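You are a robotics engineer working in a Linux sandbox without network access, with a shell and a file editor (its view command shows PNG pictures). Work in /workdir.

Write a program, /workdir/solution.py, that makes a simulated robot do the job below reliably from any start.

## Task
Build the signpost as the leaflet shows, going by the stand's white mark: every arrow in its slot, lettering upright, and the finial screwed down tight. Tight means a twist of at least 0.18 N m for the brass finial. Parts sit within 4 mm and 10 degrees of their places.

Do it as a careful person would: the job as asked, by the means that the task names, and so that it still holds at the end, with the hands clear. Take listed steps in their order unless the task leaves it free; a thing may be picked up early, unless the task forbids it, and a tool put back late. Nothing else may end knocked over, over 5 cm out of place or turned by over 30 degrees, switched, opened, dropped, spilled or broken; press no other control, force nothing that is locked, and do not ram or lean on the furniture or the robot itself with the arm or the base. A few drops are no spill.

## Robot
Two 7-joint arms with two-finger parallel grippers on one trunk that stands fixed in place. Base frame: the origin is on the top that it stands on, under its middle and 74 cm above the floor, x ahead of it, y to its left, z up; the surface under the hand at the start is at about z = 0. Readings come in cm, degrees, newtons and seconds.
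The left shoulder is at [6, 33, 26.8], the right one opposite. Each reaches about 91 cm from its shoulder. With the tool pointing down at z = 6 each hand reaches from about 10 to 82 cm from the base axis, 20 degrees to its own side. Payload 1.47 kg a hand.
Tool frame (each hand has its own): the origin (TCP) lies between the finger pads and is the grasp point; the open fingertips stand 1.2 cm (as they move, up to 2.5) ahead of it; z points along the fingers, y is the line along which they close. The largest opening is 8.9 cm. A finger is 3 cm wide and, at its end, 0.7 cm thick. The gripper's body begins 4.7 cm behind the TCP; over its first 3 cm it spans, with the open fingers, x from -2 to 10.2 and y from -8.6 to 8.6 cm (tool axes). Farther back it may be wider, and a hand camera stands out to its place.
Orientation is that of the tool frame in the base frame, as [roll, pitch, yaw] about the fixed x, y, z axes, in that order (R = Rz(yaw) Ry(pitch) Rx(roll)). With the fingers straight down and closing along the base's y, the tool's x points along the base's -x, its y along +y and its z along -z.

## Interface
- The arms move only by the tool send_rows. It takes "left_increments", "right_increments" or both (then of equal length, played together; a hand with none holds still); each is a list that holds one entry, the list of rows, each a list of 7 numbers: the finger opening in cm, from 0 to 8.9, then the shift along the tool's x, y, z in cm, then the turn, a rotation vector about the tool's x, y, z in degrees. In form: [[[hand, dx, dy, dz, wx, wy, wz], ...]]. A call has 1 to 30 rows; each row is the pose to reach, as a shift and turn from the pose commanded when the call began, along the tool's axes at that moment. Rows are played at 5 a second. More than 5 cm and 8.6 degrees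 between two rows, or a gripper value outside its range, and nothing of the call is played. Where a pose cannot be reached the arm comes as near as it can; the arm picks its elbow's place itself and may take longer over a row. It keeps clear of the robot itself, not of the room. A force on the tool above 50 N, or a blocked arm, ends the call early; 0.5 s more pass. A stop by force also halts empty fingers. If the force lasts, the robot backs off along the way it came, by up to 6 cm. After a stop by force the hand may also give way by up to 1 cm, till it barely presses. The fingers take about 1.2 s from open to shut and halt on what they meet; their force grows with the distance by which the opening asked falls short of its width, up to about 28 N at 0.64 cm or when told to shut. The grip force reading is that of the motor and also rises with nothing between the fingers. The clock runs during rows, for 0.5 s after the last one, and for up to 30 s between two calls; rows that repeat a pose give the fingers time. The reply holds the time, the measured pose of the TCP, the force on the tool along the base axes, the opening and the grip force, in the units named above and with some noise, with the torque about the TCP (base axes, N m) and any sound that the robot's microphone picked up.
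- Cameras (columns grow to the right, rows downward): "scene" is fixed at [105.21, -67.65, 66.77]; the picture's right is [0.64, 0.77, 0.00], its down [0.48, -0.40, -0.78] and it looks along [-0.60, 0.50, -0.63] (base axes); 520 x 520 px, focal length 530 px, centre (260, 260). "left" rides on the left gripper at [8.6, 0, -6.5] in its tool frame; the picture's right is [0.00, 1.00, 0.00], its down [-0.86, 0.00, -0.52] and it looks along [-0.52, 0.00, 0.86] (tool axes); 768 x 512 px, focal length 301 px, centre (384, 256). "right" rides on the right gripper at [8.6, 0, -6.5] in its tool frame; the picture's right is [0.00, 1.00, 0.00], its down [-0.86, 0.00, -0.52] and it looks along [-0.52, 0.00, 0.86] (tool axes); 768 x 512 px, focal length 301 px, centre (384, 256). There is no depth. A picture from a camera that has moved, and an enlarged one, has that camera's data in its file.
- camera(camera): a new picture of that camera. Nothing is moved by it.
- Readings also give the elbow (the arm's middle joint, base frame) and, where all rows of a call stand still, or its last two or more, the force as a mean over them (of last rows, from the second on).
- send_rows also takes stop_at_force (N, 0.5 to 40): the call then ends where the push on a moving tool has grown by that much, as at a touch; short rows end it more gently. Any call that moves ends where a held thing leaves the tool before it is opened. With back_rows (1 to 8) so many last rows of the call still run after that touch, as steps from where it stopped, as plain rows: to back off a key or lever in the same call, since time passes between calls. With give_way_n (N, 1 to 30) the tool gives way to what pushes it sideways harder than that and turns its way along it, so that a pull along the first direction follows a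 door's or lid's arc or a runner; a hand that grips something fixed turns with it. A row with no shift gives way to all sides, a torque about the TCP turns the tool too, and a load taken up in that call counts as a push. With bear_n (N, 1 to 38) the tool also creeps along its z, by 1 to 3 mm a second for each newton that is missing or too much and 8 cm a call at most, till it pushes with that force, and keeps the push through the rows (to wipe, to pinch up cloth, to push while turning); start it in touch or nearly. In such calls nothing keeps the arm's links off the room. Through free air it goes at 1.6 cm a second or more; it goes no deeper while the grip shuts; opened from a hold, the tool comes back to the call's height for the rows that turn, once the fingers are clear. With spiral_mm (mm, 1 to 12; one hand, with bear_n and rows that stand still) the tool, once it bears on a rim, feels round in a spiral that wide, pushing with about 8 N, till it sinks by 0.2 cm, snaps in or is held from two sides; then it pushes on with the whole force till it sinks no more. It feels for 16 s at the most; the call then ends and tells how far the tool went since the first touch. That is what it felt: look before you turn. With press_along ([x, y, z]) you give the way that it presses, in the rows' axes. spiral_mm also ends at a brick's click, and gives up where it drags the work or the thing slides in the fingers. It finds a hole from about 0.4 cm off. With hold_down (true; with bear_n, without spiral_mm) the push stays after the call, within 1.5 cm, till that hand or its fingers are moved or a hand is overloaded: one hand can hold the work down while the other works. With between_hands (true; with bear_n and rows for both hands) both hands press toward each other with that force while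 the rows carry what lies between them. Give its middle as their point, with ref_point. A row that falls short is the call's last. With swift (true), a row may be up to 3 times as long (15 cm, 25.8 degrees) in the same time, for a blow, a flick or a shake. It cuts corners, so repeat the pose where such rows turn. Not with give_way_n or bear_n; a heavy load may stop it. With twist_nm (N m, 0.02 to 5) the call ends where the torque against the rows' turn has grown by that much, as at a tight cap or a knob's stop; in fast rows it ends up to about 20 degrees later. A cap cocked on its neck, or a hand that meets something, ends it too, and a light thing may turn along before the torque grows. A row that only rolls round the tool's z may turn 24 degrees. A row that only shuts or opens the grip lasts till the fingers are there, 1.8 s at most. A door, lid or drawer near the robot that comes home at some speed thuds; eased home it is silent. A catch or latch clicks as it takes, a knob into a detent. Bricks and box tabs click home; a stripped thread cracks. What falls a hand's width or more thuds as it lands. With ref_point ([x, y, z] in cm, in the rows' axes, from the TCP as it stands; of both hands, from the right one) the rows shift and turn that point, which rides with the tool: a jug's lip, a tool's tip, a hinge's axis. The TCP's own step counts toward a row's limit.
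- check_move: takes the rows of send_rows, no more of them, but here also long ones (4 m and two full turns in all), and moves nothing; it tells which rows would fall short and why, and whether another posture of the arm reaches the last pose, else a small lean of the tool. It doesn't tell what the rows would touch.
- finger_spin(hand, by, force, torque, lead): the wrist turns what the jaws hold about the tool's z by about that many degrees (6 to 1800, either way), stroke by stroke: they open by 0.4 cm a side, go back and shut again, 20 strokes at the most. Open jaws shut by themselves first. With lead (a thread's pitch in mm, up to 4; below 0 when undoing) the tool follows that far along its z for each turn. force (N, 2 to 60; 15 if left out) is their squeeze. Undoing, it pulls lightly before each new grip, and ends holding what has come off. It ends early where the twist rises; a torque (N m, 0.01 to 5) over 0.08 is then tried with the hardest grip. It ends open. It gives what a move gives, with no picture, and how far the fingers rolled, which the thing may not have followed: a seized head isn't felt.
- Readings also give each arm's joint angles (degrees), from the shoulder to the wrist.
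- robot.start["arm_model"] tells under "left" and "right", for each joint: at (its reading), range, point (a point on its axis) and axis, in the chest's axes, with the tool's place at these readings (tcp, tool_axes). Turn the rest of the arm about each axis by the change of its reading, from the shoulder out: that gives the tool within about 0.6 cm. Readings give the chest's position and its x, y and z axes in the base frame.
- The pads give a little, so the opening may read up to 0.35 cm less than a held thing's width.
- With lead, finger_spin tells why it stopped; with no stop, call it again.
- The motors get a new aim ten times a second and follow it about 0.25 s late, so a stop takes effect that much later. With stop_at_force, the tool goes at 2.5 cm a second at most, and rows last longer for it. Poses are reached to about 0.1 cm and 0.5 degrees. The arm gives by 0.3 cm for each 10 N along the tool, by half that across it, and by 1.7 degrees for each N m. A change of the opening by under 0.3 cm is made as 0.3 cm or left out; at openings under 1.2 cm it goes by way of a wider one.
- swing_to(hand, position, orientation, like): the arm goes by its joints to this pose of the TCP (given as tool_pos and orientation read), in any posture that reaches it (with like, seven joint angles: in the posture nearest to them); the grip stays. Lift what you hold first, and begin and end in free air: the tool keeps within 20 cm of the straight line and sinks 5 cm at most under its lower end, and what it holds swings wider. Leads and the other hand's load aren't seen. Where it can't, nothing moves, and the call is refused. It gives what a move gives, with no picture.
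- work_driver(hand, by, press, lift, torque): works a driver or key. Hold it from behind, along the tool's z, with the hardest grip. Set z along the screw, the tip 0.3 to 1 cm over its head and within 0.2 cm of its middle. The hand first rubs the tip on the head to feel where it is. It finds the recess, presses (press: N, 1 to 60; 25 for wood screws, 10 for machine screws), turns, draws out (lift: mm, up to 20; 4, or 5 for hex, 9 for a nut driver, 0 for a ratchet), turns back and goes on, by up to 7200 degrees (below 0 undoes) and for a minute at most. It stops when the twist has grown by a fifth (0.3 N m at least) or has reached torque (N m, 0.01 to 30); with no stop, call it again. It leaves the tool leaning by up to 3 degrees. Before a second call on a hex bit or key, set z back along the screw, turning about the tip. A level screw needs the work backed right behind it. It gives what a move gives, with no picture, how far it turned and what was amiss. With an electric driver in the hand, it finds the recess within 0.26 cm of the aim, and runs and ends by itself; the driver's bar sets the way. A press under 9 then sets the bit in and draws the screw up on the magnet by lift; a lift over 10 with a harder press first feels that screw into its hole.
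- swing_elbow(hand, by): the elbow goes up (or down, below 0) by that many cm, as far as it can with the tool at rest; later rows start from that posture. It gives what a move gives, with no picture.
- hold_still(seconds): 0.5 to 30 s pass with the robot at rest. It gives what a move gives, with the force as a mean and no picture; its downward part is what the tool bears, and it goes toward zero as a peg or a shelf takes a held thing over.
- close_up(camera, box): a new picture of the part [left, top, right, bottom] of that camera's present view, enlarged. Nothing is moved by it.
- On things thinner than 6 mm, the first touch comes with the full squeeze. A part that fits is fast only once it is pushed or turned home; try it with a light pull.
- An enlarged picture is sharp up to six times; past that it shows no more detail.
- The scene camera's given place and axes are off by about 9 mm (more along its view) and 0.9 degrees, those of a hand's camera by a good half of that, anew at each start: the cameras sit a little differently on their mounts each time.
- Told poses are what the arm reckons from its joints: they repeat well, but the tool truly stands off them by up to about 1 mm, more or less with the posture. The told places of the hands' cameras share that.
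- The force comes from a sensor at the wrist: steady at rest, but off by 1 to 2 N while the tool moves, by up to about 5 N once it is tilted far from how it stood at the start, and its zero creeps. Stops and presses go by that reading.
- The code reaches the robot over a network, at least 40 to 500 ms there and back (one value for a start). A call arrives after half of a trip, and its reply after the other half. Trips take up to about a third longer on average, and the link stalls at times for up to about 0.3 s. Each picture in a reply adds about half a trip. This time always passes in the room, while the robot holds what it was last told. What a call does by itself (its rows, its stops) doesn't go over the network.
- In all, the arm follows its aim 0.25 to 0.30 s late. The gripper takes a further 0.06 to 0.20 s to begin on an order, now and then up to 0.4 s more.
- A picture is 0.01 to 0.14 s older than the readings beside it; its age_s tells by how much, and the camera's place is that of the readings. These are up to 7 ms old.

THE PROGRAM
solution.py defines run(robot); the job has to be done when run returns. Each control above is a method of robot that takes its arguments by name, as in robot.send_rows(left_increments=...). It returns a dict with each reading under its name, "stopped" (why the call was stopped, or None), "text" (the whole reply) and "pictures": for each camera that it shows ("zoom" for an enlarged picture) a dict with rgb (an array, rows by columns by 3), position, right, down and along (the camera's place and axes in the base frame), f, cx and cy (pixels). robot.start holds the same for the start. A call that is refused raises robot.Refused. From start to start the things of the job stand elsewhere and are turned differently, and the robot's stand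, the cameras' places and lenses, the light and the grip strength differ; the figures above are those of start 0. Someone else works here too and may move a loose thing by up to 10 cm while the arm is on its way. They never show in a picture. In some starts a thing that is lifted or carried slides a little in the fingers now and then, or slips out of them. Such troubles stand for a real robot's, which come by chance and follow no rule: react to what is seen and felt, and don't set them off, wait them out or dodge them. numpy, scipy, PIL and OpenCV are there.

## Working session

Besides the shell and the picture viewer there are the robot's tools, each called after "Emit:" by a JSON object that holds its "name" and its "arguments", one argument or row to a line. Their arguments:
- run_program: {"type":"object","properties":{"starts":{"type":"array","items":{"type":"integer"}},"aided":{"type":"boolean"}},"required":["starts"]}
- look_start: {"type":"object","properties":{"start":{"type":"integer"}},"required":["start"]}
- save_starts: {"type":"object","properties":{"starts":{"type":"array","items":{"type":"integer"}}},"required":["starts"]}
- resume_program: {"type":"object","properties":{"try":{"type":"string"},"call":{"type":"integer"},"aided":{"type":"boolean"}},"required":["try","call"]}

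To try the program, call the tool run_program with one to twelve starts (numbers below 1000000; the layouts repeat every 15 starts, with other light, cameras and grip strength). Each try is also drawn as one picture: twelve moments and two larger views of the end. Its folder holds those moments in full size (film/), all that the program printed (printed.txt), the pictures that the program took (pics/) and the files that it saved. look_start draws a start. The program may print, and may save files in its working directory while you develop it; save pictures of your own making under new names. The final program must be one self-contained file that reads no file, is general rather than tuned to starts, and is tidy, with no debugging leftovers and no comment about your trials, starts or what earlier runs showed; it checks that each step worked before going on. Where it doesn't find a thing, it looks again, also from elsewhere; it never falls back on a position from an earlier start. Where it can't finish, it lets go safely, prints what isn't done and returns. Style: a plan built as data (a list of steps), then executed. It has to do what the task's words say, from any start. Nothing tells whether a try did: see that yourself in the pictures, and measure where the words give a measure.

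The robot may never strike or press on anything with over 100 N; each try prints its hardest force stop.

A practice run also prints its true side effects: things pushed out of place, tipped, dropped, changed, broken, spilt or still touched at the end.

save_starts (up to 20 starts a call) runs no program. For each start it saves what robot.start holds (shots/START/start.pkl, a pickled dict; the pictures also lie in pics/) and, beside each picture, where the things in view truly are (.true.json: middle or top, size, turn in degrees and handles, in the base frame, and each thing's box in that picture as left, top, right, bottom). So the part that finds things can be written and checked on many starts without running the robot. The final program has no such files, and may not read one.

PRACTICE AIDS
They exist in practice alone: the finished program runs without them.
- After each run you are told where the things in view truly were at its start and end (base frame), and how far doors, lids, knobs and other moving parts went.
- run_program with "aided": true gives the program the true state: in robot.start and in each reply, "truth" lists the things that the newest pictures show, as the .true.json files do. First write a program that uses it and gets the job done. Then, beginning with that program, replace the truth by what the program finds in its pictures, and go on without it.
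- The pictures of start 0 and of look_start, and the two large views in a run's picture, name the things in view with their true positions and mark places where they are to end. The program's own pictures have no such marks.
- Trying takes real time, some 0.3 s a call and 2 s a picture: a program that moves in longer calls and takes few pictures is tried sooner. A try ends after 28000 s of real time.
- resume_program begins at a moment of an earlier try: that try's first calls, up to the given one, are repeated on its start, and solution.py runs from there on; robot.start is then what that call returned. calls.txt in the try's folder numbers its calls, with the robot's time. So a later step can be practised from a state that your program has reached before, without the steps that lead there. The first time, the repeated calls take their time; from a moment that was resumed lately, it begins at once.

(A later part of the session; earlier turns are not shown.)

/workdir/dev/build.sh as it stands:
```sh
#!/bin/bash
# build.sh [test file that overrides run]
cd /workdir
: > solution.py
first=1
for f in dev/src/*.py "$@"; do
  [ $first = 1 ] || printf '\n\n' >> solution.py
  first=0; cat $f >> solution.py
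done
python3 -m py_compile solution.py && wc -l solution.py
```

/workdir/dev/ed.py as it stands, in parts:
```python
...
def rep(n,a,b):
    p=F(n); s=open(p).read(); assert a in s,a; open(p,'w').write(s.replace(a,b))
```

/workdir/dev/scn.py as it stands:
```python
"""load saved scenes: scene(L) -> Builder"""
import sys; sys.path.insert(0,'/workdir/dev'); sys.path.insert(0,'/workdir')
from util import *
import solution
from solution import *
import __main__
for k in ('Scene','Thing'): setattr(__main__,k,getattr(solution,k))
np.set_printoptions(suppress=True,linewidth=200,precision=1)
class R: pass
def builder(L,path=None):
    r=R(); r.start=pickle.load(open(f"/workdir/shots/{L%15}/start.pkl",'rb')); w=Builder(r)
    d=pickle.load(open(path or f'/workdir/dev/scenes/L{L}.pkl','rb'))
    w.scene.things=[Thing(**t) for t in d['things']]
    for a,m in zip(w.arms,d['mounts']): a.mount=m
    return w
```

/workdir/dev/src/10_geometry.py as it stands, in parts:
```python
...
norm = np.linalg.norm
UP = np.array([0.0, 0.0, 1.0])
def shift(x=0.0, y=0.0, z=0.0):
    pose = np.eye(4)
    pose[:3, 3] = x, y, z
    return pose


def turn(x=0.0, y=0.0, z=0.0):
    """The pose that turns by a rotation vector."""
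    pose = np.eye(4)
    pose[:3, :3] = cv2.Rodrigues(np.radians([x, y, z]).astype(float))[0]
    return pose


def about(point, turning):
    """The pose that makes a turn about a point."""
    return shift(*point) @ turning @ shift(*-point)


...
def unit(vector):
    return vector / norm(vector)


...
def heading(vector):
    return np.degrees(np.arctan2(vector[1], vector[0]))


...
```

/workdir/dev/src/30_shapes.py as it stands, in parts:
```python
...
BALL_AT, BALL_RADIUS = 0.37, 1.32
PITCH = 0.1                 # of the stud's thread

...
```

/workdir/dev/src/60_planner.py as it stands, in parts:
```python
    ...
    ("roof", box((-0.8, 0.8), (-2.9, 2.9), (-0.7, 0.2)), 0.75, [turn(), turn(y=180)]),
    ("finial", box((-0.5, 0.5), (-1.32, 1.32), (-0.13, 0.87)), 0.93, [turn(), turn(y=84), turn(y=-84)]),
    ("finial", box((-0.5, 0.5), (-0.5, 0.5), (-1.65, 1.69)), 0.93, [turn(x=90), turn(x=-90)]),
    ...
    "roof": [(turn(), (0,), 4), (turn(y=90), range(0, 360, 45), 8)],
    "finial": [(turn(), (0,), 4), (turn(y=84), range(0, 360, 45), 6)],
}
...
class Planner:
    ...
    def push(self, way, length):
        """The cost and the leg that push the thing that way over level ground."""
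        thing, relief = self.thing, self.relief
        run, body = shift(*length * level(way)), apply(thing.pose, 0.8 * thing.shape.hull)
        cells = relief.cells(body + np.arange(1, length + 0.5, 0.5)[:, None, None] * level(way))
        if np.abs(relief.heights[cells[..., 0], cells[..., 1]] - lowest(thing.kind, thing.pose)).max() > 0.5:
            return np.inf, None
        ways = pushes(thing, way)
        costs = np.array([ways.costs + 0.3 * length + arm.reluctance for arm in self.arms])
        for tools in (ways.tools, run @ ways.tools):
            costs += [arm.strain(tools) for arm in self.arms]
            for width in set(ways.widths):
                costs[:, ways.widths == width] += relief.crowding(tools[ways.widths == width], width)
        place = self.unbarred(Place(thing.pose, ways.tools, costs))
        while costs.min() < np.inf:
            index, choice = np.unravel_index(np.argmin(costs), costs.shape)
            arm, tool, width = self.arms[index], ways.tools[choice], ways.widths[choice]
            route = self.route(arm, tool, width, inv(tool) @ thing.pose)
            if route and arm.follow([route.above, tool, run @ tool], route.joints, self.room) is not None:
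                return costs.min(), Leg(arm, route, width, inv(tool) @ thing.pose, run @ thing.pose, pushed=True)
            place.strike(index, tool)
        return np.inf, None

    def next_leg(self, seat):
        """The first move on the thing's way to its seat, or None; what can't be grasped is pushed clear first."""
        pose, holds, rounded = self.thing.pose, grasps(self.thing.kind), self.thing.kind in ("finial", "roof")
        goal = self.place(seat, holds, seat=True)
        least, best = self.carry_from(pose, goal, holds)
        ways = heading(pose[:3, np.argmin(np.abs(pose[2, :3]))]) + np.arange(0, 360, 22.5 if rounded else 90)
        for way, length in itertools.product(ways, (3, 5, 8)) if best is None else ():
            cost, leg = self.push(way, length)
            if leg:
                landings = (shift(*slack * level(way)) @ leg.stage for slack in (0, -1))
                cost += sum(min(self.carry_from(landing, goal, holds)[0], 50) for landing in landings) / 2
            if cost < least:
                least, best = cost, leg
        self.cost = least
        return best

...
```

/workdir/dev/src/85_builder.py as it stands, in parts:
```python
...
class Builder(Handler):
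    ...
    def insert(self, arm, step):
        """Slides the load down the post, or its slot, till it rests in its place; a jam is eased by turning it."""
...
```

```bash
cd /workdir && cat dev/src/45_search.py; cat dev/src/40_vision.py
```

```text
# ---------------------------------------------------------------- finding things in pictures

PARTS = ("block", "arrow", "roof", "collar", "finial")
# How each kind can lie: its turn from upright, the turn about the vertical after which it looks the same,
# and the step in which that turn is tried.
LYING = {
    "stand": [(turn(), 360, 6)],
    "board": [(turn(), 180, 1.5)],
    "block": [(turn(), 90, 9), (turn(x=180), 90, 9), (turn(x=90), 360, 9)],
    "arrow": [(turn(), 360, 6), (turn(x=90), 360, 6)],
    "roof": [(turn(), 0, 20), (turn(x=180), 0, 20)],
    "collar": [(turn(), 90, 11.25), (turn(x=90), 180, 11.25)],
    "finial": [(turn(), 0, 20), (turn(y=84), 360, 15)],
}


def lowest(kind, pose):
    """The height of a thing's lowest point."""
    return apply(pose, SHAPES[kind].hull)[:, 2].min()


def resting(kind, attitude, height=0.0):
    """The pose in which a thing with that attitude stands at that height."""
    return shift(z=height - lowest(kind, attitude)) @ attitude


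def rests(kind, attitude, period, step, tipped):
    """Yields how a thing may rest: its pose, the turns to try, and how far outside a board it may then be."""
    yaws = np.arange(0, period or 1, step)
    yield resting(kind, attitude), yaws, (0.5, np.inf)
    if kind in PARTS:
        yield resting(kind, attitude, BOARD_TOP), yaws, (-np.inf, 0.8)
    for tip, way in itertools.product((12, 23) if tipped else (), np.arange(0, period or 1, 45)):
        tipping = turn(z=way) @ turn(y=tip) @ turn(z=-way)
        yield resting(kind, tipping @ attitude), np.arange(0, 360, step), (-1.0, 5.0)


def unexplained(view, boards, solids):
    """A mask of the pixels that show neither one of the solids nor the edge of a board."""
    mask = np.ones(view.size[::-1], np.int8)
    for part in [*solids, *view.blinds, *view.load]:
        pixels, depth = view.project(skin([part], 8.0))
        if (depth > 1).any():
            shadow = cv2.convexHull(np.int32(pixels[depth > 1]))
            cv2.polylines(cv2.fillConvexPoly(mask, shadow, 0), [shadow], True, 0, 4)
    for pose in boards:
        _, pixels, normals, scale = view.outline(SHAPES["board"], pose)
        for pixel, run in zip(pixels, normals[:, ::-1] * [0.5, -0.5] / scale[:, None]):
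            cv2.line(mask, np.int32(pixel - run), np.int32(pixel + run), 0, 5)
    return mask


class EdgeSpace:
    """Where the views agree on level edges of unknown things: a map for each height and direction."""

    RISE, LAYERS = 0.6, 12

    def __init__(self, views, cell, boards=(), solids=()):
        self.cell, self.frame = cell, turn(z=heading(views[0].pose[:3, 0]))
        spots = apply(inv(self.frame), np.concatenate([view.footprint() for view in views]))
        self.frame = self.frame @ shift(*spots.min(0)[:2])
        size = tuple(int(side / cell) for side in np.ptp(spots, axis=0)[:2])
        masks = [unexplained(view, boards, solids) for view in views]
        middles = [view.footprint().mean(0) * [1, 1, 0] for view in views]
        edges = [edge_maps(view, cell * view.f / view.project(middle)[1]) * mask
                 for view, middle, mask in zip(views, middles, masks)]
        self.maps = np.array([self.layer(k * self.RISE, size, zip(views, middles, masks, edges))
                              for k in range(self.LAYERS)])
        table = np.ones(size[::-1], np.uint8)
        for pose in boards:
            cv2.fillConvexPoly(table, self.shadow("board", pose), 0)
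        self.outside = (away(table == 0) - away(table == 1)) * cell

    def layer(self, height, size, pictures):
        maps, seen = np.zeros((8, *size[::-1]), np.float32), 0.5
        for view, middle, mask, edges in pictures:
            spots = apply(inv(self.frame), middle) + [[0, 0, height], [5, 0, height], [5, 5, height], [0, 5, height]]
            pixels = view.project(apply(self.frame, spots))[0]
            warp = cv2.getPerspectiveTransform(np.float32(pixels), np.float32(spots[:, :2] / self.cell))
            for way in range(8):
                run = level(22.5 * way)[:2] @ (pixels[[1, 3]] - pixels[0])
                maps[way] += cv2.warpPerspective(np.int16(edges[round(heading(run) / 22.5 + 4) % 8]), warp, size)
            seen = seen + cv2.warpPerspective(np.uint8(mask), warp, size)
        return np.int16(maps / np.maximum(seen, 2.0))

    def shadow(self, kind, pose):
        """The cells under a thing."""
        cells = apply(inv(self.frame) @ pose, SHAPES[kind].hull)[:, :2] / self.cell
        return cv2.convexHull(np.int32(np.round(cells)))

    def peaks(self, kind, lying, tipped, count):
        """Yields the poses at which the outline of a thing that lies so meets the edges best."""
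        best, which, poses = np.zeros(self.outside.shape, np.int16), np.zeros(self.outside.shape, np.int16), []
        for rest, yaws, (least, most) in rests(kind, *lying, tipped):
            points, tangents = SHAPES[kind].outline(apply(inv(rest), 300 * UP))
            points, tangents = apply(rest, points), tangents @ rest[:3, :3].T
            keep = np.flatnonzero((abs(tangents[:, 2]) < 0.8) & (points[:, 2] < (self.LAYERS - 0.5) * self.RISE))
            keep = keep[np.linspace(0, len(keep) - 1, 64).astype(int)]
            rim = int(norm(points[keep, :2], axis=1).max() / self.cell) + 2
            allowed = ((self.outside >= least) & (self.outside <= most))[rim:-rim, rim:-rim]
            left, top, columns, rows = cv2.boundingRect(np.uint8(allowed))
            allowed = allowed[top:top + rows, left:left + columns]
            window = np.s_[top + rim:top + rim + rows, left + rim:left + rim + columns]
            for yaw in yaws:
                cells = np.round(apply(turn(z=yaw), points[keep]) / [self.cell, self.cell, self.RISE]).astype(int)
                ways = np.round((heading(tangents[keep].T) + yaw) / 22.5).astype(int) % 8
                score = np.zeros(allowed.shape, np.int16)
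                for (x, y, layer), way in zip((cells + [left + rim, top + rim, 0]).tolist(), ways.tolist()):
                    score += self.maps[layer, way, y:y + rows, x:x + columns]
                better = (score > best[window]) & allowed
                best[window][better], which[window][better] = score[better], len(poses)
                poses.append(turn(z=yaw) @ rest)
        for _ in range(count):
            y, x = np.unravel_index(np.argmax(best), best.shape)
            if best[y, x] < 64 * 12:
                return
            pose = self.frame @ shift(x * self.cell, y * self.cell) @ poses[which[y, x]]
            yield pose
            cv2.fillConvexPoly(best, self.shadow(kind, pose), 0)


def refine(kind, pose, views, others):
    """Fits a thing from a rough pose, and from those that are easily taken for it."""
    shape, starts = SHAPES[kind], [pose]
    if kind not in PARTS:
        return fit(shape, pose, views, others, slack=(2, 2, 0.05, 0.05, 0.05, 4), reaches=(0.6, 0.4, 0.3, 0.2))
    if kind == "arrow":
        starts = [pose @ shift(slide) @ turn(z=flip) for slide in (0, -0.5, 0.5, -1.1, 1.1) for flip in (0, 180)]
    if kind in ("roof", "finial"):
        starts = [shift(z=rise) @ pose for rise in (0, -0.5, 0.5)]
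    if kind == "finial":
        attitudes = [turn()] + [turn(z=yaw) @ turn(y=84) for yaw in range(0, 360, 40)]
        starts += [shift(*apply(pose, BALL_AT * UP)) @ attitude @ shift(z=-BALL_AT) for attitude in attitudes]
    best = Fit(pose, 0.0, 0, None)
    for count, start in enumerate(starts):
        found = fit(shape, start, views, others, (1, 1, 1, 15, 15, 15), (0.4, 0.3, 0.2, 0.12))
        best = found if found.score > best.score else best
        if count and not 0.33 < best.score < 0.82:
            break
    return laid_flat(kind, best, views, others)


def laid_flat(kind, found, views, others):
    """The fit of a part that lies flat on the table or a board, if the pictures bear that out as well."""
    axis = np.argmax(np.abs(found.pose[2, :3]))
    lean = np.cross(found.pose[:3, axis] * np.sign(found.pose[2, axis]), UP)
    angle = np.degrees(np.arcsin(min(norm(lean), 1.0)))
    if (axis < 2 if kind == "finial" else angle > 16):
        return found
    pose = shift(*found.pose[:3, 3]) @ turn(*unit(lean + 1e-12) * angle)
    pose[:3, :3] = pose[:3, :3] @ found.pose[:3, :3]
    pose = resting(kind, pose, BOARD_TOP * (lowest(kind, pose) > BOARD_TOP / 2))
    slack = np.r_[[1.0] * 3, [0.15] * 3]
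    slack[[axis, axis + 3]] = 0.05, 10
    flat = fit(SHAPES[kind], pose, views, others, slack, (0.3, 0.2, 0.12))
    return flat if flat.score > found.score - (0.15 if angle < 8 or kind == "finial" else 0.04) else found


def calibrate(arm, views, stand, others=()):
    """Finds from views of the stand how the hand's camera sits on its mount.

    Returns the stand's pose, or None if the views don't agree.
    """
    arm.mount = np.eye(4)
    prior = np.diag(1 / np.square([0.7] * 6 + [9, 9, 0.07, 0.04, 0.04, 9]))
    for radius in (2.2, 0.6, 0.2, 0.2):
        tilt = to_step(inv(shift(*stand[:2, 3]) @ turn(z=heading(stand[:3, 0]))) @ stand)
        sightings = []
        for view in views:
            found = align(SHAPES["stand"], stand, [view], radius, others, slack=(2, 2, 1.5, 1, 1, 3))
            if found.score > 0.4:
                swing = carry(inv(stand) @ view.pose)
                trust = inv(found.doubt + swing * np.repeat([0.03, 0.04], 3) ** 2 @ swing.T)
                sightings.append((np.c_[-swing, np.eye(6)], to_step(inv(stand) @ found.pose), trust))
        misses = np.zeros(len(sightings))
        for _ in range(5):
            weight, wanted = prior, -prior @ np.r_[to_step(arm.mount), tilt]
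            for (slopes, offset, trust), miss in zip(sightings, misses):
                pull = slopes.T @ trust / (1 + miss / 8)
                weight, wanted = weight + pull @ slopes, wanted + pull @ offset
            step = np.linalg.solve(weight, wanted)
            misses = np.array([(slopes @ step - offset) @ trust @ (slopes @ step - offset)
                               for slopes, offset, trust in sightings])
        arm.mount, stand = arm.mount @ from_step(step[:6]), stand @ from_step(step[6:])
    if (misses < 30).sum() >= len(views) - 1:
        return stand
    arm.mount = None
    return None


def calibrate_fixed(camera, stand, others):
    """Finds from a view of the stand how the fixed camera sits on its mount."""
    view = camera.zoom(apply(stand, 9 * UP), 40)
    view.wobble, view.swell, score = 1e-5, 1e-4, 0.0
    for radius in (6.0, 1.0, 0.3, 0.2):
        found = align(SHAPES["stand"], stand, [view], radius, others, slack=(2, 2, 2, 1, 1, 1))
        camera.mount, score = inv(view.told) @ stand @ inv(found.pose) @ view.pose, found.score
    log("fixed camera", round(score, 2), found.count, to_step(camera.mount))
    if score < 0.6:
        camera.mount = None


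def find_leaflet(views, near):
    """Looks for the leaflet about a place; the first view faces it."""
    shape, offsets, rough = SHAPES["leaflet"], grid(26, 0.9), []
    for yaw in heading(views[0].pose[:3, 3] - near) + np.arange(-36, 37, 3):
        pose = shift(*near[:2]) @ turn(z=yaw)
        scores = sweep(shape, pose, views[:1], offsets, 1.0, most=140)
        for _ in range(2):
            best = offsets[np.argmax(scores)]
            rough.append((scores.max(), shift(*best) @ pose))
            scores[norm(offsets - best, axis=1) < 3] = -np.inf
    rough.sort(key=lambda entry: -entry[0])
    fits = [fit(shape, pose, views, slack=(2, 2, 0.1, 0.1, 0.1, 3), reaches=(1.2, 0.8, 0.5, 0.3))
            for _, pose in rough[:8]]
    return max(fits, key=lambda found: found.score)
# ---------------------------------------------------------------- fitting shapes to pictures

FREE = (3.0, 3.0, 3.0, 40.0, 40.0, 40.0)    # how far a fit may stray: along x, y, z and about them


class View:
    """A picture, the pose of its camera, and the boxes that are in its way: the fingers and their load."""

    def __init__(self, picture, camera):
        self.rgb, self.camera, self.blinds, self.load = picture["rgb"], camera, [], []
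        self.wobble = 0.0012    # by what angle (radians) the camera may look off its told way
        self.swell = 0.008      # by what share a thing may look larger or smaller than its shape
        self.told = shift(*picture["position"])
        axes = np.transpose([picture["right"], picture["down"], picture["along"]])
        self.told[:3, :3] = Rotation.from_matrix(axes).as_matrix()
        self.f, self.centre = picture["f"], np.array([picture["cx"], picture["cy"]]) - 0.5
        self.size = np.array(self.rgb.shape[1::-1])
        self.images, self.edges = {}, (0, None)

    @property
    def pose(self):
        return self.told if self.camera.mount is None else self.told @ self.camera.mount

    def project(self, points):
        """The pixels and the depths of points."""
        pose = self.pose
        local = (points - pose[:3, 3]) @ pose[:3, :3]
        depth = np.maximum(local[..., 2], 0.1)
        return self.centre + self.f * local[..., :2] / depth[..., None], depth

    def inside(self, pixels, margin=4):
        return ((pixels > margin) & (pixels < self.size - 1 - margin)).all(-1)

    def footprint(self):
        """The picture's corners on the table."""
        pixels = np.array([[0, 0], [1, 0], [1, 1], [0, 1]]) * self.size
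        rays = np.c_[(pixels - self.centre) / self.f, np.ones(4)] @ self.pose[:3, :3].T
        rays /= norm(rays, axis=1, keepdims=True)
        return self.pose[:3, 3] + rays * self.pose[2, 3] / np.maximum(-rays[:, 2:], 0.6)

    def sees(self, points, others=()):
        shown = self.inside(self.project(points)[0])
        for boxes, slack in ((self.blinds + self.load, -0.03), (others, 0.12)):
            shown[shown] = ~hidden(points[shown], self.pose[:3, 3], boxes, slack)
        return shown

    def image(self, blur):
        """The picture, smoothed, on a scale on which dark and light edges count alike."""
        level = int(np.clip(np.round(np.log2(blur)), 0, 3))
        if level not in self.images:
            self.images[level] = cv2.GaussianBlur(np.sqrt(self.rgb.astype(np.float32) + 6), (0, 0), 0.8 * 2 ** level)
        return self.images[level], 2 ** level

    def outline(self, shape, pose, others=()):
        """A shape's edge points in sight, with their pixels, their normals there and the cm per pixel."""
        if not self.inside(self.project(apply(pose, shape.hull))[0], -60).any():
            return np.zeros((0, 3)), np.zeros((0, 2)), np.zeros((0, 2)), np.zeros(0)
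        points, tangents = shape.outline(apply(inv(pose), self.pose[:3, 3]))
        points, tangents = apply(pose, points), tangents @ pose[:3, :3].T
        pixels, depth = self.project(points)
        ways = (self.project(points + 0.01 * tangents)[0] - pixels) * 100 * depth[:, None] / self.f
        lengths = norm(ways, axis=1)
        keep = self.sees(points, others) & (lengths > 0.2)
        normals = ways[keep][:, ::-1] * [1, -1] / lengths[keep, None]
        return points[keep], pixels[keep], normals, depth[keep] / self.f


def sample(image, pixels):
    pixels = pixels.astype(np.float32)
    return cv2.remap(image, pixels[..., 0], pixels[..., 1], cv2.INTER_LINEAR, borderMode=cv2.BORDER_REPLICATE)


def find_edges(view, shape, pose, reach, others, nudge):
    """Looks across each edge of the shape for one in the picture; the nudge shifts (cm) and swells the shape in it.

    Returns for each point how its place across the edge changes with a step of the pose and of the nudge,
    how far off the picture's edge lies (cm), how clear that edge is (0 to 1), and the cm per pixel.
    """
    points, pixels, normals, scale = view.outline(shape, pose, others)
    if len(points) < 8:
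        return np.zeros((0, 9)), np.zeros(0), np.zeros(0), np.zeros(0)
    spokes = pixels - pixels.mean(0)
    pixels = pixels + nudge[:2] / scale[:, None] + nudge[2] * spokes
    stride = np.maximum(reach / scale / 8, 0.4)
    image, blur = view.image(np.median(stride))
    taps = np.arange(-10, 11)
    across = pixels[:, None] + (stride[:, None] * taps)[..., None] * normals[:, None]
    along = (normals[:, ::-1] * [1, -1] * np.clip(0.07 / scale, 1, 5)[:, None])[:, None]
    strip = sum(sample(image, across + k * along) for k in (-1, 0, 1)) / 3
    slope = norm(strip[:, 2:] - strip[:, :-2], axis=2) / (2 * stride[:, None]) * blur
    before, middle, after = slope[:, :-2], slope[:, 1:-1], slope[:, 2:]
    clear = middle ** 2 / (middle ** 2 + 0.2 ** 2) * ((middle >= before) & (middle > after))
    best = np.argmax(clear * middle ** 0.3 * np.exp(-(taps[2:-2] / 8) ** 2), axis=1)
    before, middle, after, clear = (values[np.arange(len(best)), best] for values in (before, middle, after, clear))
    offset = best - 8 + np.clip(0.5 * (after - before) / np.maximum(2 * middle - before - after, 1e-6), -0.5, 0.5)
    inward = -((pixels - view.centre) * normals).sum(1) / view.f
    pull = np.c_[normals, inward] @ view.pose[:3, :3].T @ pose[:3, :3]
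    turning = np.radians(np.cross(apply(inv(pose), points), pull))
    return np.c_[pull, turning, normals, (spokes * normals).sum(1) * scale], offset * stride * scale, clear, scale


@dataclass
class Fit:
    pose: np.ndarray
    score: float            # the share of the shape's edges that the pictures bear out
    count: int              # how many edge points were in sight
    doubt: np.ndarray       # the pose's covariance, in its own axes


def fit(shape, pose, views, others=(), slack=FREE, reaches=(0.3, 0.2, 0.12, 0.08)):
    """Moves a shape till its edges lie on those of the pictures; slack (deviations or a covariance) holds it back."""
    expected, doubt = pose, np.diag(np.square(slack)) if np.ndim(slack) == 1 else slack
    wobbles = [[view.wobble * norm(view.pose[:3, 3] - pose[:3, 3])] * 2 + [view.swell] for view in views]
    tie, nudges = inv(block_diag(doubt, np.diag(np.square(wobbles).ravel()))), np.zeros((len(views), 3))
    for reach in (*reaches, reaches[-1]):
        found = [find_edges(view, shape, pose, reach, others, nudge) for view, nudge in zip(views, nudges)]
        slopes, offsets, clear, scale = (np.concatenate(column) for column in zip(*found))
        if len(offsets) < 8:
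            return Fit(pose, 0.0, 0, doubt)
        slopes = np.c_[slopes[:, :6], block_diag(*(columns[0][:, 6:] for columns in found))]
        spread = np.hypot(0.015, 0.6 * scale)
        trust = clear / spread ** 2 * min(1.0, 40 * len(views) / len(offsets))
        astray, step = np.r_[to_step(inv(expected) @ pose), nudges.ravel()], np.zeros(len(tie))
        for width in np.array([1.0, 0.6, 0.4, 0.3]) * reach:
            misses = offsets - slopes @ step
            weights = trust / (1 + (misses / np.maximum(width, spread)) ** 2) ** 2
            weight = slopes.T * weights @ slopes + tie
            step = np.linalg.solve(weight, slopes.T * weights @ offsets - tie @ astray)
        pose, nudges = pose @ from_step(step[:6]), nudges + step[6:].reshape(-1, 3)
    score = np.mean(clear * np.exp(-0.5 * ((offsets - slopes @ step) / (1.4 * spread)) ** 2))
    return Fit(pose, float(score), len(offsets), inv(weight)[:6, :6])


def edge_maps(view, reach):
    """For eight directions, how strong (in %) an edge of that direction lies within reach pixels of each pixel."""
    radius = int(np.clip(np.round(reach), 1, 12))
    if view.edges[0] != radius:
        image, blur = view.image(radius / 4)
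        dx, dy = (cv2.Sobel(image, cv2.CV_32F, *order, scale=blur / 8) for order in ((1, 0), (0, 1)))
        xx, xy, yy = (np.einsum("ijk,ijk->ij", *pair) for pair in ((dx, dx), (dx, dy), (dy, dy)))
        strength, double = 100 * np.hypot(2 * xy, xx - yy) / (xx + yy + 0.25 ** 2), np.arctan2(2 * xy, xx - yy)
        window = cv2.getStructuringElement(cv2.MORPH_ELLIPSE, (radius | 1, radius | 1))
        maps = (np.uint8(strength * cv2.pow(np.maximum(np.cos(double - k * np.pi / 4), 0), 3)) for k in range(8))
        maps = np.int8([cv2.GaussianBlur(cv2.dilate(layer, window), (0, 0), radius / 2) for layer in maps])
        view.edges = radius, maps - np.int8(0.6 * maps.mean(0))
    return view.edges[1]


def sweep(shape, pose, views, offsets, reach, others=(), most=70):
    """How well the shape's edges meet those of the pictures when it is shifted by each of the offsets."""
    total, count = np.zeros(len(offsets)), np.zeros(len(offsets))
    for view in views:
        points, pixels, normals, scale = view.outline(shape, pose, others)
        if len(points) < 12:
            continue
        maps = edge_maps(view, reach * view.f / view.project(pose[:3, 3])[1])
        pick = np.linspace(0, len(points) - 1, min(most, len(points))).astype(int)
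        ways = np.round(np.arctan2(normals[pick, 1], normals[pick, 0]) * 8 / np.pi).astype(int) % 8
        spots = view.project(points[pick] + offsets[:, None])[0]
        shown = view.inside(spots, 0)
        spots = np.where(shown[..., None], spots + 0.5, 0).astype(int)
        total += (maps[ways, spots[..., 1], spots[..., 0]] * shown).sum(1)
        count += shown.sum(1)
    return total / (count + 15)


def grid(radius, spacing):
    """Level offsets that fill a circle."""
    line = np.arange(-int(radius / spacing), int(radius / spacing) + 1) * spacing
    offsets = np.stack(np.meshgrid(line, line, [0.0]), -1).reshape(-1, 3)
    return offsets[norm(offsets, axis=1) <= radius]


def align(shape, pose, views, radius, others=(), **options):
    """A fit from a pose that may be off by the radius."""
    offsets = grid(radius, max(0.1, radius / 12))
    best = offsets[np.argmax(sweep(shape, pose, views, offsets, max(0.12, radius / 12), others))]
    return fit(shape, shift(*best) @ pose, views, others, **options)
```

```bash
cd /workdir && cat dev/ed.py && python3 - <<'EOF'
import sys; sys.path.insert(0,'dev')
from ed import *
rep(45,'''    axis = np.argmax(np.abs(found.pose[2, :3]))
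    lean = np.cross(found.pose[:3, axis] * np.sign(found.pose[2, axis]), UP)
    angle = np.degrees(np.arcsin(min(norm(lean), 1.0)))
    if (axis < 2 if kind == "finial" else angle > 16):
        return found
    pose = shift(*found.pose[:3, 3]) @ turn(*unit(lean + 1e-12) * angle)
    pose[:3, :3] = pose[:3, :3] @ found.pose[:3, :3]
    pose = resting''','''    axis, pose = np.argmax(np.abs(found.pose[2, :3])), found.pose
    lean = np.cross(pose[:3, axis] * np.sign(pose[2, axis]), UP)
    angle = np.degrees(np.arcsin(min(norm(lean), 1.0)))
    if kind == "finial" and axis < 2:
        axis, pose = 0, shift(*pose[:3, 3]) @ turn(z=heading(pose[:3, 2])) @ turn(y=ON_SIDE)
    elif kind == "finial" or angle < 16:
        pose = about(pose[:3, 3], turn(*unit(lean + 1e-12) * angle)) @ pose
    else:
        return found
    pose = resting''')
rep(45,'(turn(y=84), 360, 15)','(turn(y=ON_SIDE), 360, 15)')
rep(45,'turn(z=yaw) @ turn(y=84) for','turn(z=yaw) @ turn(y=ON_SIDE) for')
rep(30,'PITCH = 0.1 ','ON_SIDE = 84                # how far the axis of a lying finial is tipped\nPITCH = 0.1 ')
rep(60,'[turn(), turn(y=84), turn(y=-84)]),','\n     [turn(), turn(y=ON_SIDE), turn(y=-ON_SIDE)]),')
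rep(60,'0.93, \n','0.93,\n')
rep(60,'(turn(y=84), range','(turn(y=ON_SIDE), range')
rep(60,'ways.costs + 0.3 * length','ways.costs + 0.5 * length')
rep(60,'(ways, (3, 5, 8))','(ways, (2.8, 5, 8))')
EOF
grep -n "84" dev/src/*.py; dev/build.sh dev/spy.py dev/t_build.py; cat dev/resume.txt; ONLY="finial white" V=1 python3 dev/t_plan.py 2 4 5 7
```

```text
import glob
def F(n): return glob.glob(f'/workdir/dev/src/{n}_*.py')[0]
def sub(n,a,b,new):
    p=F(n); s=open(p).read(); i=s.index(a); j=s.index(b,i+1) if b else len(s); open(p,'w').write(s[:i]+new+s[j:])
def rep(n,a,b):
    p=F(n); s=open(p).read(); assert a in s,a; open(p,'w').write(s.replace(a,b))
dev/src/30_shapes.py:8:ON_SIDE = 84                # how far the axis of a lying finial is tipped
2371 solution.py

## 2
white [ 54.9 -47.8   0.6] | r DRAG c21.9 lean-0 yaw43 7s to[ 60.4 -53.7   0.6]/90 | r c14.9 lean15 yaw-47 5s to[21.7 -4.2  6.5]/90 | r c2.2 lean38 yaw120 0s
finial [3.9 6.4 1.2] | r DRAG c23.8 lean25 yaw41 3s to[ 0.7 10.1  1.2]/81 | r c13.0 lean5 yaw135 2s to[25.1 11.4  3.4]/0 | r c0.0 lean-0 yaw0 1s
## 4
white [ 56.8 -45.9   3. ] | r c1.5 lean-22 yaw-152 0s
finial [1.3 7.7 1.2] | r c6.9 lean14 yaw72 2s to[25.6  9.3  3.4]/0 | r c0.0 lean-0 yaw0 1s
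## 5
white [ 59.  -47.3   3. ] | r c1.6 lean-22 yaw127 0s
finial [6.5 6.  1.3] | r DRAG c22.9 lean-0 yaw59 3s to[2.2 8.5 1.3]/84 | r c12.5 lean15 yaw37 2s to[25.4  9.7  3.1]/84 | r c5.3 lean-54 yaw-0 2s to[25.4  9.7  3.4]/0 | r c0.0 lean-0 yaw0 1s
## 7
white [ 54.2 -48.9   0.6] | r c17.0 lean15 yaw-48 5s to[ 52.7 -35.9   6.5]/90 | r c5.1 lean45 yaw0 0s
finial [15.1 -3.1  2.8] | r c7.4 lean15 yaw-47 2s to[25.6  8.7  3.4]/0 | r c0.0 lean-0 yaw0 1s
```

Emit:
{"name": "run_program", "arguments": {
  "starts": [17,15,18,19,20,21],
  "aided": true
}}

```text
start 17: the program ran to its end; ended at 2178 s after 794 calls; force stops 0; side effects: none; picture: runs/029_start17/film.png
truly, at the start (base frame, cm): signpost stand middle [43.0, -13.9, 11.6], turned 32.0 degrees; post collar middle [65.1, -23.4, 3.7], turned -146.0 degrees; slotted block middle [56.9, -28.1, 3.4], turned 138.0 degrees; slotted block middle [42.6, 6.0, 2.6], turned 88.0 degrees; slotted block middle [50.4, -34.4, 3.4], turned 131.0 degrees; slotted block middle [28.3, 0.0, 3.4], turned 141.0 degrees; arrow sign middle [23.8, 12.0, 3.0], turned 135.0 degrees; arrow sign middle [69.0, -33.1, 3.0], turned 134.0 degrees; arrow sign middle [16.4, 4.6, 3.0], turned 135.0 degrees; arrow sign middle [61.6, -40.3, 3.0], turned 134.0 degrees; arrow sign middle [32.2, 14.0, 3.0], turned 59.0 degrees; arrow sign middle [73.8, -27.6, 3.0], turned -50.0 degrees; arrow sign middle [54.9, -47.8, 0.6], turned -47.0 degrees; arrow sign middle [20.1, 8.3, 3.0], turned 135.0 degrees; arrow sign middle [65.3, -36.7, 3.0], turned 134.0 degrees; post roof middle [15.1, -13.9, 0.7], turned 37.0 degrees
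truly, at the end (base frame, cm): signpost stand middle [43.3, -14.0, 11.6], turned 30.0 degrees; post collar middle [43.3, -14.0, 5.4], turned 30.0 degrees; slotted block middle [43.3, -14.0, 12.5], turned -60.0 degrees; slotted block middle [43.3, -14.0, 9.1], turned -150.0 degrees; slotted block middle [43.3, -14.0, 19.3], turned 31.0 degrees; slotted block middle [43.3, -14.0, 15.9], turned 119.0 degrees; arrow sign middle [48.8, -10.9, 9.2], turned 30.0 degrees; arrow sign middle [37.8, -17.2, 9.2], turned -150.0 degrees; arrow sign middle [46.4, -19.5, 9.2], turned -60.0 degrees; arrow sign middle [40.2, -8.5, 12.6], turned 120.0 degrees; arrow sign middle [37.8, -17.1, 12.6], turned -150.0 degrees; arrow sign middle [48.8, -10.9, 16.0], turned 29.0 degrees; arrow sign middle [46.3, -19.5, 16.0], turned -61.0 degrees; arrow sign middle [37.9, -17.3, 19.4], turned -149.0 degrees; arrow sign middle [48.7, -10.7, 19.4], turned 31.0 degrees; post roof middle [43.4, -14.0, 21.7], turned 98.0 degrees
red arrow at 9.3 cm: the right arm can't get to [23. 13.  5.]
red arrow at 9.3 cm: the right arm can't get to [24. 12.  5.]
red arrow at 9.3 cm: the right arm can't get to [22. 14.  5.]
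finial at 24.0 cm: the left arm can't get over [-1.  9.  3.]
finial at 24.0 cm: the left arm can't get over [-1.  9.  3.]
finial at 24.0 cm: the left arm can't get over [-1.  9.  3.]
finial at 24.0 cm: the left arm can't get over [-1.  9.  3.]
finial at 24.0 cm: the left arm can't get over [-1.  9.  3.]
the finial bears a twist of 0.31 N m

start 15: the program ran to its end; ended at 1691 s after 743 calls; force stops 0; side effects: none; picture: runs/029_start15/film.png
truly, at the start (base frame, cm): signpost stand middle [49.0, -13.3, 11.6], turned -118.0 degrees; post collar middle [62.4, -22.4, 3.7], turned 120.0 degrees; slotted block middle [57.7, -26.8, 3.4], turned -122.0 degrees; slotted block middle [37.9, 8.2, 3.4], turned 3.0 degrees; slotted block middle [49.5, -33.9, 3.4], turned 132.0 degrees; slotted block middle [29.3, -1.0, 3.4], turned 36.0 degrees; arrow sign middle [23.6, 11.8, 3.0], turned 133.0 degrees; arrow sign middle [68.1, -32.3, 3.0], turned 135.0 degrees; arrow sign middle [16.0, 4.7, 3.0], turned 133.0 degrees; arrow sign middle [60.7, -39.6, 3.0], turned 135.0 degrees; arrow sign middle [29.3, 13.8, 3.0], turned 111.0 degrees; arrow sign middle [77.9, -26.5, 0.6], turned 161.0 degrees; arrow sign middle [57.1, -43.3, 3.0], turned 135.0 degrees; arrow sign middle [19.8, 8.3, 3.0], turned 133.0 degrees; arrow sign middle [64.4, -35.9, 3.0], turned 135.0 degrees; post roof middle [19.7, -10.3, 2.4], turned 6.0 degrees
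truly, at the end (base frame, cm): signpost stand middle [49.0, -13.3, 11.6], turned -118.0 degrees; post collar middle [49.0, -13.3, 5.4], turned 61.0 degrees; slotted block middle [49.0, -13.3, 9.1], turned 151.0 degrees; slotted block middle [49.0, -13.3, 19.3], turned -117.0 degrees; slotted block middle [49.0, -13.3, 12.5], turned -28.0 degrees; slotted block middle [49.0, -13.3, 15.9], turned 62.0 degrees; arrow sign middle [46.0, -18.9, 9.2], turned -119.0 degrees; arrow sign middle [52.0, -7.8, 9.2], turned 61.0 degrees; arrow sign middle [43.5, -10.3, 9.2], turned 151.0 degrees; arrow sign middle [54.6, -16.3, 12.6], turned -28.0 degrees; arrow sign middle [52.0, -7.8, 12.6], turned 62.0 degrees; arrow sign middle [46.1, -18.9, 16.0], turned -118.0 degrees; arrow sign middle [43.4, -10.4, 16.0], turned 152.0 degrees; arrow sign middle [51.9, -7.7, 19.4], turned 63.0 degrees; arrow sign middle [46.1, -19.0, 19.4], turned -117.0 degrees; post roof middle [49.0, -13.3, 21.7], turned 54.0 degrees
collar at 5.4 cm: the right arm was stopped: stopped in row 1 (right hand): the force on the tool changed by as much as was asked; the commanded pose now lies on the row's line, as far along as the tool got
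red arrow at 9.3 cm: the right arm can't get to [23. 13.  5.]
red arrow at 9.3 cm: the right arm can't get to [24. 12.  5.]
red arrow at 9.3 cm: the right arm was stopped: out of reach
the finial bears a twist of 0.30 N m

start 18: the program ran to its end; ended at 1618 s after 708 calls; force stops 0; side effects: none; picture: runs/029_start18/film.png
truly, at the start (base frame, cm): signpost stand middle [44.3, -8.6, 11.6], turned 162.0 degrees; post collar middle [60.4, -22.7, 3.7], turned 100.0 degrees; slotted block middle [55.9, -27.6, 3.4], turned 139.0 degrees; slotted block middle [36.6, 7.6, 3.4], turned 68.0 degrees; slotted block middle [49.5, -33.9, 3.4], turned 132.0 degrees; slotted block middle [28.3, 0.0, 3.4], turned 141.0 degrees; arrow sign middle [25.6, 10.9, 3.0], turned 108.0 degrees; arrow sign middle [68.1, -32.3, 3.0], turned 135.0 degrees; arrow sign middle [16.5, 4.3, 3.0], turned -53.0 degrees; arrow sign middle [60.7, -39.6, 3.0], turned 135.0 degrees; arrow sign middle [23.9, 20.4, 3.0], turned -51.0 degrees; arrow sign middle [79.4, -32.0, 0.6], turned 77.0 degrees; arrow sign middle [57.1, -43.3, 3.0], turned 135.0 degrees; arrow sign middle [20.1, 8.3, 3.0], turned 135.0 degrees; arrow sign middle [64.4, -35.9, 3.0], turned 135.0 degrees; post roof middle [17.6, -13.4, 0.7], turned 24.0 degrees
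truly, at the end (base frame, cm): signpost stand middle [44.3, -8.6, 11.6], turned 162.0 degrees; post collar middle [44.3, -8.6, 5.4], turned -19.0 degrees; slotted block middle [44.3, -8.6, 15.9], turned 161.0 degrees; slotted block middle [44.3, -8.6, 9.1], turned 71.0 degrees; slotted block middle [44.3, -8.7, 19.3], turned 162.0 degrees; slotted block middle [44.3, -8.6, 12.5], turned -20.0 degrees; arrow sign middle [38.3, -6.5, 9.2], turned 161.0 degrees; arrow sign middle [50.3, -10.7, 9.2], turned -19.0 degrees; arrow sign middle [46.4, -2.6, 9.2], turned 71.0 degrees; arrow sign middle [42.2, -14.6, 12.6], turned -110.0 degrees; arrow sign middle [50.3, -10.7, 12.6], turned -20.0 degrees; arrow sign middle [38.3, -6.7, 16.0], turned 161.0 degrees; arrow sign middle [46.3, -2.7, 16.0], turned 71.0 degrees; arrow sign middle [50.3, -10.7, 19.4], turned -18.0 degrees; arrow sign middle [38.3, -6.7, 19.4], turned 162.0 degrees; post roof middle [44.3, -8.7, 21.7], turned -144.0 degrees
red arrow at 9.3 cm: the right arm can't get to [26. 11.  5.]
red arrow at 9.3 cm: the right arm can't get to [25. 13.  5.]
purple arrow at 16.1 cm: the right arm was stopped: stopped in row 3 (right hand): the held thing left the tool; the commanded pose is now the measured one
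purple arrow at 16.1 cm: the right arm can't get to [32.  8.  5.]
purple arrow at 16.1 cm: the right arm can't get to [32.  7.  4.]
the finial bears a twist of 0.34 N m

start 19: the program ran to its end; ended at 1430 s after 651 calls; force stops 0; side effects: none; picture: runs/029_start19/film.png
truly, at the start (base frame, cm): signpost stand middle [43.2, -15.5, 11.6], turned -164.0 degrees; post collar middle [62.2, -21.2, 3.7], turned 135.0 degrees; slotted block middle [55.9, -27.6, 3.4], turned 139.0 degrees; slotted block middle [36.1, 5.7, 3.4], turned 14.0 degrees; slotted block middle [49.5, -33.9, 3.4], turned 132.0 degrees; slotted block middle [30.4, -3.0, 3.4], turned 113.0 degrees; arrow sign middle [23.7, 12.6, 3.0], turned 140.0 degrees; arrow sign middle [68.1, -32.3, 3.0], turned 135.0 degrees; arrow sign middle [18.1, 0.3, 3.0], turned -31.0 degrees; arrow sign middle [60.7, -39.6, 3.0], turned 135.0 degrees; arrow sign middle [25.7, 19.1, 3.0], turned 85.0 degrees; arrow sign middle [74.8, -28.2, 3.0], turned -35.0 degrees; arrow sign middle [56.9, -46.0, 3.0], turned 28.0 degrees; arrow sign middle [20.4, 8.6, 3.0], turned 140.0 degrees; arrow sign middle [64.4, -35.9, 3.0], turned 135.0 degrees; post roof middle [24.1, -8.3, 2.4], turned 63.0 degrees
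truly, at the end (base frame, cm): signpost stand middle [43.2, -15.4, 11.6], turned -164.0 degrees; post collar middle [43.2, -15.4, 5.4], turned 16.0 degrees; slotted block middle [43.2, -15.4, 9.1], turned -164.0 degrees; slotted block middle [43.2, -15.4, 19.3], turned 14.0 degrees; slotted block middle [43.2, -15.4, 15.9], turned -76.0 degrees; slotted block middle [43.2, -15.4, 12.5], turned 105.0 degrees; arrow sign middle [37.1, -17.1, 9.2], turned -164.0 degrees; arrow sign middle [49.3, -13.6, 9.2], turned 16.0 degrees; arrow sign middle [41.5, -9.3, 9.2], turned 106.0 degrees; arrow sign middle [44.9, -21.5, 12.6], turned -75.0 degrees; arrow sign middle [49.3, -13.8, 12.6], turned 15.0 degrees; arrow sign middle [37.1, -16.9, 16.0], turned -166.0 degrees; arrow sign middle [41.8, -9.3, 16.0], turned 104.0 degrees; arrow sign middle [49.4, -13.8, 19.4], turned 14.0 degrees; arrow sign middle [37.1, -17.0, 19.4], turned -166.0 degrees; post roof middle [43.2, -15.5, 21.7], turned 4.0 degrees
the finial bears a twist of 0.33 N m

start 20: the program ran to its end; ended at 2008 s after 830 calls; force stops 0; side effects: none; picture: runs/029_start20/film.png
truly, at the start (base frame, cm): signpost stand middle [44.9, -14.4, 11.6], turned -140.0 degrees; post collar middle [64.9, -23.2, 3.7], turned 42.0 degrees; slotted block middle [55.9, -27.6, 3.4], turned 139.0 degrees; slotted block middle [38.6, 8.5, 3.4], turned 46.0 degrees; slotted block middle [49.5, -33.9, 3.4], turned 132.0 degrees; slotted block middle [26.2, 0.8, 3.4], turned 149.0 degrees; arrow sign middle [24.2, 12.3, 3.0], turned 134.0 degrees; arrow sign middle [68.1, -32.3, 3.0], turned 135.0 degrees; arrow sign middle [16.7, 5.0, 3.0], turned 134.0 degrees; arrow sign middle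 [60.7, -39.6, 3.0], turned 135.0 degrees; arrow sign middle [27.9, 16.0, 3.0], turned 134.0 degrees; arrow sign middle [74.3, -28.7, 3.0], turned 85.0 degrees; arrow sign middle [59.0, -47.3, 3.0], turned -53.0 degrees; arrow sign middle [16.8, 9.8, 3.0], turned 130.0 degrees; arrow sign middle [64.4, -35.9, 3.0], turned 135.0 degrees; post roof middle [22.1, -6.0, 2.4], turned 134.0 degrees
truly, at the end (base frame, cm): signpost stand middle [44.8, -14.4, 11.6], turned -140.0 degrees; post collar middle [44.8, -14.4, 5.4], turned 130.0 degrees; slotted block middle [44.9, -14.4, 9.1], turned -50.0 degrees; slotted block middle [44.9, -14.4, 15.9], turned 40.0 degrees; slotted block middle [44.8, -14.4, 12.5], turned 131.0 degrees; slotted block middle [44.9, -14.4, 19.3], turned 41.0 degrees; arrow sign middle [40.0, -18.5, 9.2], turned -140.0 degrees; arrow sign middle [49.7, -10.3, 9.2], turned 40.0 degrees; arrow sign middle [40.8, -9.5, 9.2], turned 130.0 degrees; arrow sign middle [49.0, -19.2, 12.6], turned -49.0 degrees; arrow sign middle [49.6, -10.2, 12.6], turned 41.0 degrees; arrow sign middle [40.0, -18.5, 16.0], turned -140.0 degrees; arrow sign middle [40.8, -9.6, 16.0], turned 130.0 degrees; arrow sign middle [49.7, -10.3, 19.4], turned 41.0 degrees; arrow sign middle [40.1, -18.6, 19.4], turned -139.0 degrees; post roof middle [44.9, -14.4, 21.7], turned 25.0 degrees
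block at 9.1 cm: the fingers missed the block
red arrow at 9.3 cm: the right arm can't get to [24. 12.  5.]
red arrow at 9.3 cm: the right arm can't get to [23. 14.  5.]
the finial bears a twist of 0.36 N m

start 21: the program ran to its end; ended at 2253 s after 1193 calls; force stops 0; side effects: none; picture: runs/029_start21/film.png
truly, at the start (base frame, cm): signpost stand middle [37.5, -0.9, 11.6], turned 53.0 degrees; post collar middle [57.6, -17.2, 3.7], turned -29.0 degrees; slotted block middle [48.8, -20.5, 3.4], turned 139.0 degrees; slotted block middle [29.7, 13.2, 3.4], turned 71.0 degrees; slotted block middle [42.4, -26.9, 3.4], turned 132.0 degrees; slotted block middle [20.7, 8.1, 3.4], turned 142.0 degrees; arrow sign middle [16.0, 20.0, 3.0], turned 136.0 degrees; arrow sign middle [61.5, -25.6, 3.0], turned -45.0 degrees; arrow sign middle [8.8, 12.4, 3.0], turned 136.0 degrees; arrow sign middle [53.7, -32.6, 3.0], turned 135.0 degrees; arrow sign middle [19.6, 23.7, 3.0], turned 136.0 degrees; arrow sign middle [67.4, -22.2, 3.0], turned 168.0 degrees; arrow sign middle [51.6, -40.6, 3.0], turned 6.0 degrees; arrow sign middle [12.4, 16.2, 3.0], turned 136.0 degrees; arrow sign middle [59.2, -28.9, 3.0], turned -57.0 degrees; brass finial middle [5.2, 8.4, 3.4], turned 136.0 degrees
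truly, at the end (base frame, cm): signpost stand middle [37.4, -1.0, 11.6], turned 53.0 degrees; post collar middle [37.5, -1.0, 5.4], turned -37.0 degrees; slotted block middle [48.8, -20.5, 3.4], turned 139.0 degrees; slotted block middle [37.5, -1.0, 9.1], turned -127.0 degrees; slotted block middle [42.4, -26.9, 3.4], turned 132.0 degrees; slotted block middle [37.5, -0.9, 12.5], turned 143.0 degrees; arrow sign middle [41.3, 4.1, 9.3], turned 53.0 degrees; arrow sign middle [33.6, -6.0, 9.2], turned -127.0 degrees; arrow sign middle [42.5, -4.8, 9.2], turned -37.0 degrees; arrow sign middle [53.7, -32.6, 3.0], turned 135.0 degrees; arrow sign middle [32.2, -7.8, 11.7], turned -126.0 degrees; arrow sign middle [67.4, -22.2, 3.0], turned 168.0 degrees; arrow sign middle [51.6, -40.6, 3.0], turned 6.0 degrees; arrow sign middle [12.4, 16.2, 3.0], turned 136.0 degrees; arrow sign middle [59.2, -28.9, 3.0], turned -57.0 degrees; post roof middle [10.7, -7.1, 0.7], turned 92.0 degrees
orange arrow at 12.7 cm: the orange arrow is not in its place
orange arrow at 12.7 cm: no orange arrow is to be seen
orange arrow at 12.7 cm: no orange arrow is to be seen
orange arrow at 12.7 cm: no orange arrow is to be seen
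orange arrow at 12.7 cm: no orange arrow is to be seen
orange arrow at 12.7 cm: no orange arrow is to be seen
orange arrow at 12.7 cm: no orange arrow is to be seen
orange arrow at 12.7 cm: no orange arrow is to be seen
orange arrow at 12.7 cm: no orange arrow is to be seen
orange arrow at 12.7 cm: no orange arrow is to be seen
NOT DONE orange arrow at 12.7 cm
```

```bash
cd /workdir && grep -v '^[0-9]' runs/029_start21/log.txt | awk '/==== orange/{f=1} f' | head -40 | cut -c1-230; grep -n "orange" runs/029_start21/log.txt | head -3
```

```text
==== orange arrow at 12.7 cm [19.54 23.43  2.98] 8.513078448709946 ('right', False, False)
sight orange arrow 0.89 281 [ 0.03 -0.11 -0.    0.15 -0.05 -0.17]
grip 1.2 1.2 19.3
hold orange arrow 1 0.83 97 [-0.02 -0.08 -0.03  0.15  0.02 -0.34] loose 0.83 [-0.02 -0.08 -0.03  0.15  0.02 -0.34]
   truth-load [-0.04  0.15  0.07] 1
hold orange arrow 1 0.85 97 [-0.02 -0.09 -0.03  0.07  0.01 -0.29] loose 0.85 [-0.02 -0.09 -0.03  0.07  0.01 -0.29]
   truth-load [-0.03 -0.   -0.04] 1
stand 0.83 181 [-0.05 -0.04 -0.   -0.   -0.01 -0.02]
hold orange arrow 1 0.9 97 [-0.02 -0.08 -0.03  0.03 -0.01 -0.23] loose 0.9 [-0.02 -0.08 -0.03  0.03 -0.01 -0.23]
   truth-load [-0.05  0.03 -0.05] 1
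hold orange arrow 1 0.88 97 [-0.02 -0.09 -0.03 -0.01  0.01 -0.27] loose 0.88 [-0.02 -0.09 -0.03 -0.01  0.01 -0.27]
   truth-load [ 0.03  0.07 -0.11] 1
socket 0.87 372 [-0.02  0.02 -0.02 -0.03  0.    0.06]
hold orange arrow 1 0.63 20 [-0.   -0.02  0.01  0.01  0.01 -0.23] loose 0.84 [  0.18  -0.01   1.02  -0.01 -11.     0.26]
   truth-load [ 0.03  0.09 -0.05] 1
SLID
socket 0.87 468 [-0.03  0.02 -0.02 -0.03  0.    0.07]
SEATED [-0.02  0.06  1.39  0.22 -0.34 -0.09] [-0.7 -0.7  0.7] [ 0.03 -0.05  0.  ]
hold orange arrow 1 0.68 52 [ 0.55 -0.12 -0.34  0.73  0.11 -0.78] loose 0.71 [ 0.86 -0.15 -0.44  0.36  0.5  -0.53]
   truth-load [0.01 0.25 0.71] 11
FELT [-0.31 -0.04  0.89 -0.45  0.57  2.44] [-0.5 -0.9  4.9]
SEATED [-0.25 -0.07  0.83 -0.35  0.17  1.62] [-0.2 -0.2  0. ] [ 0.02 -0.03  0.  ]
hold orange arrow 1 0.46 44 [ 0.15 -0.04 -0.12 -0.28  0.08 -0.64] loose 0.75 [-0.18 -0.06 -1.05  0.68 18.82  0.12]
   truth-load [-0.08 -0.15  0.27] 25
SLID
FELT [-0.52 -0.    1.56 -0.05 -1.22  0.43] [0.4 0.2 1. ]
SEATED [-0.52 -0.    1.56 -0.05 -1.22  0.43] [ 0.2 -0.1  0.8] [0.   0.04 0.  ]
hold orange arrow 1 0.88 27 [-0.05 -0.05  0.02 -0.42  0.02 -0.93] loose 0.88 [-0.05 -0.05  0.02 -0.42  0.02 -0.93]
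   truth-load [-0.28 -0.48  0.13] 10
FELT [-0.33 -0.22  1.3   0.31 -2.81  0.84] [ 3.5 -7.8 10.6]
SEATED [-0.34 -0.21  1.31  0.2  -2.91  0.42] [0.9 0.  1. ] [-0.08  0.09 -0.04]
hold orange arrow 1 0.76 25 [ 0.11  0.   -0.09  0.08 -0.4  -0.08] loose 0.76 [ 0.11  0.   -0.09  0.08 -0.4  -0.08]
   truth-load [-0.24 -0.37  0.3 ] 11
FELT [-0.44 -0.06  1.19 -0.34 -1.91  0.06] [2.4 0.5 7.7]
SEATED [-0.44 -0.11  1.22 -0.25 -2.21 -0.42] [1.6 2.  0.1] [ 0.   -0.02 -0.03]
hold orange arrow 1 0.94 19 [-0.04 -0.03  0.03 -0.58  0.01 -0.87] loose 0.94 [-0.04 -0.03  0.03 -0.58  0.01 -0.87]
   truth-load [-0.36 -0.48  0.21] 15
FELT [-0.18 -0.2   0.38 -0.23 -2.21 -0.61] [0.3 0.1 0.6]
SEATED [-0.22 -0.19  0.38 -0.14 -2.21 -0.6 ] [0.4 0.1 0.5] [0.01 0.01 0.  ]
hold orange arrow 1 0.0 0 [ 0.  0.  0. -0.  0. -0.] loose 0.82 [-0.2  -0.05  0.04 -0.07 10.74 -0.49]
423:==== orange arrow at 12.7 cm [19.54 23.43  2.98] 8.513078448709946 ('right', False, False)
431:sight orange arrow 0.89 281 [ 0.03 -0.11 -0.    0.15 -0.05 -0.17]
438:hold orange arrow 1 0.83 97 [-0.02 -0.08 -0.03  0.15  0.02 -0.34] loose 0.83 [-0.02 -0.08 -0.03  0.15  0.02 -0.34]
```

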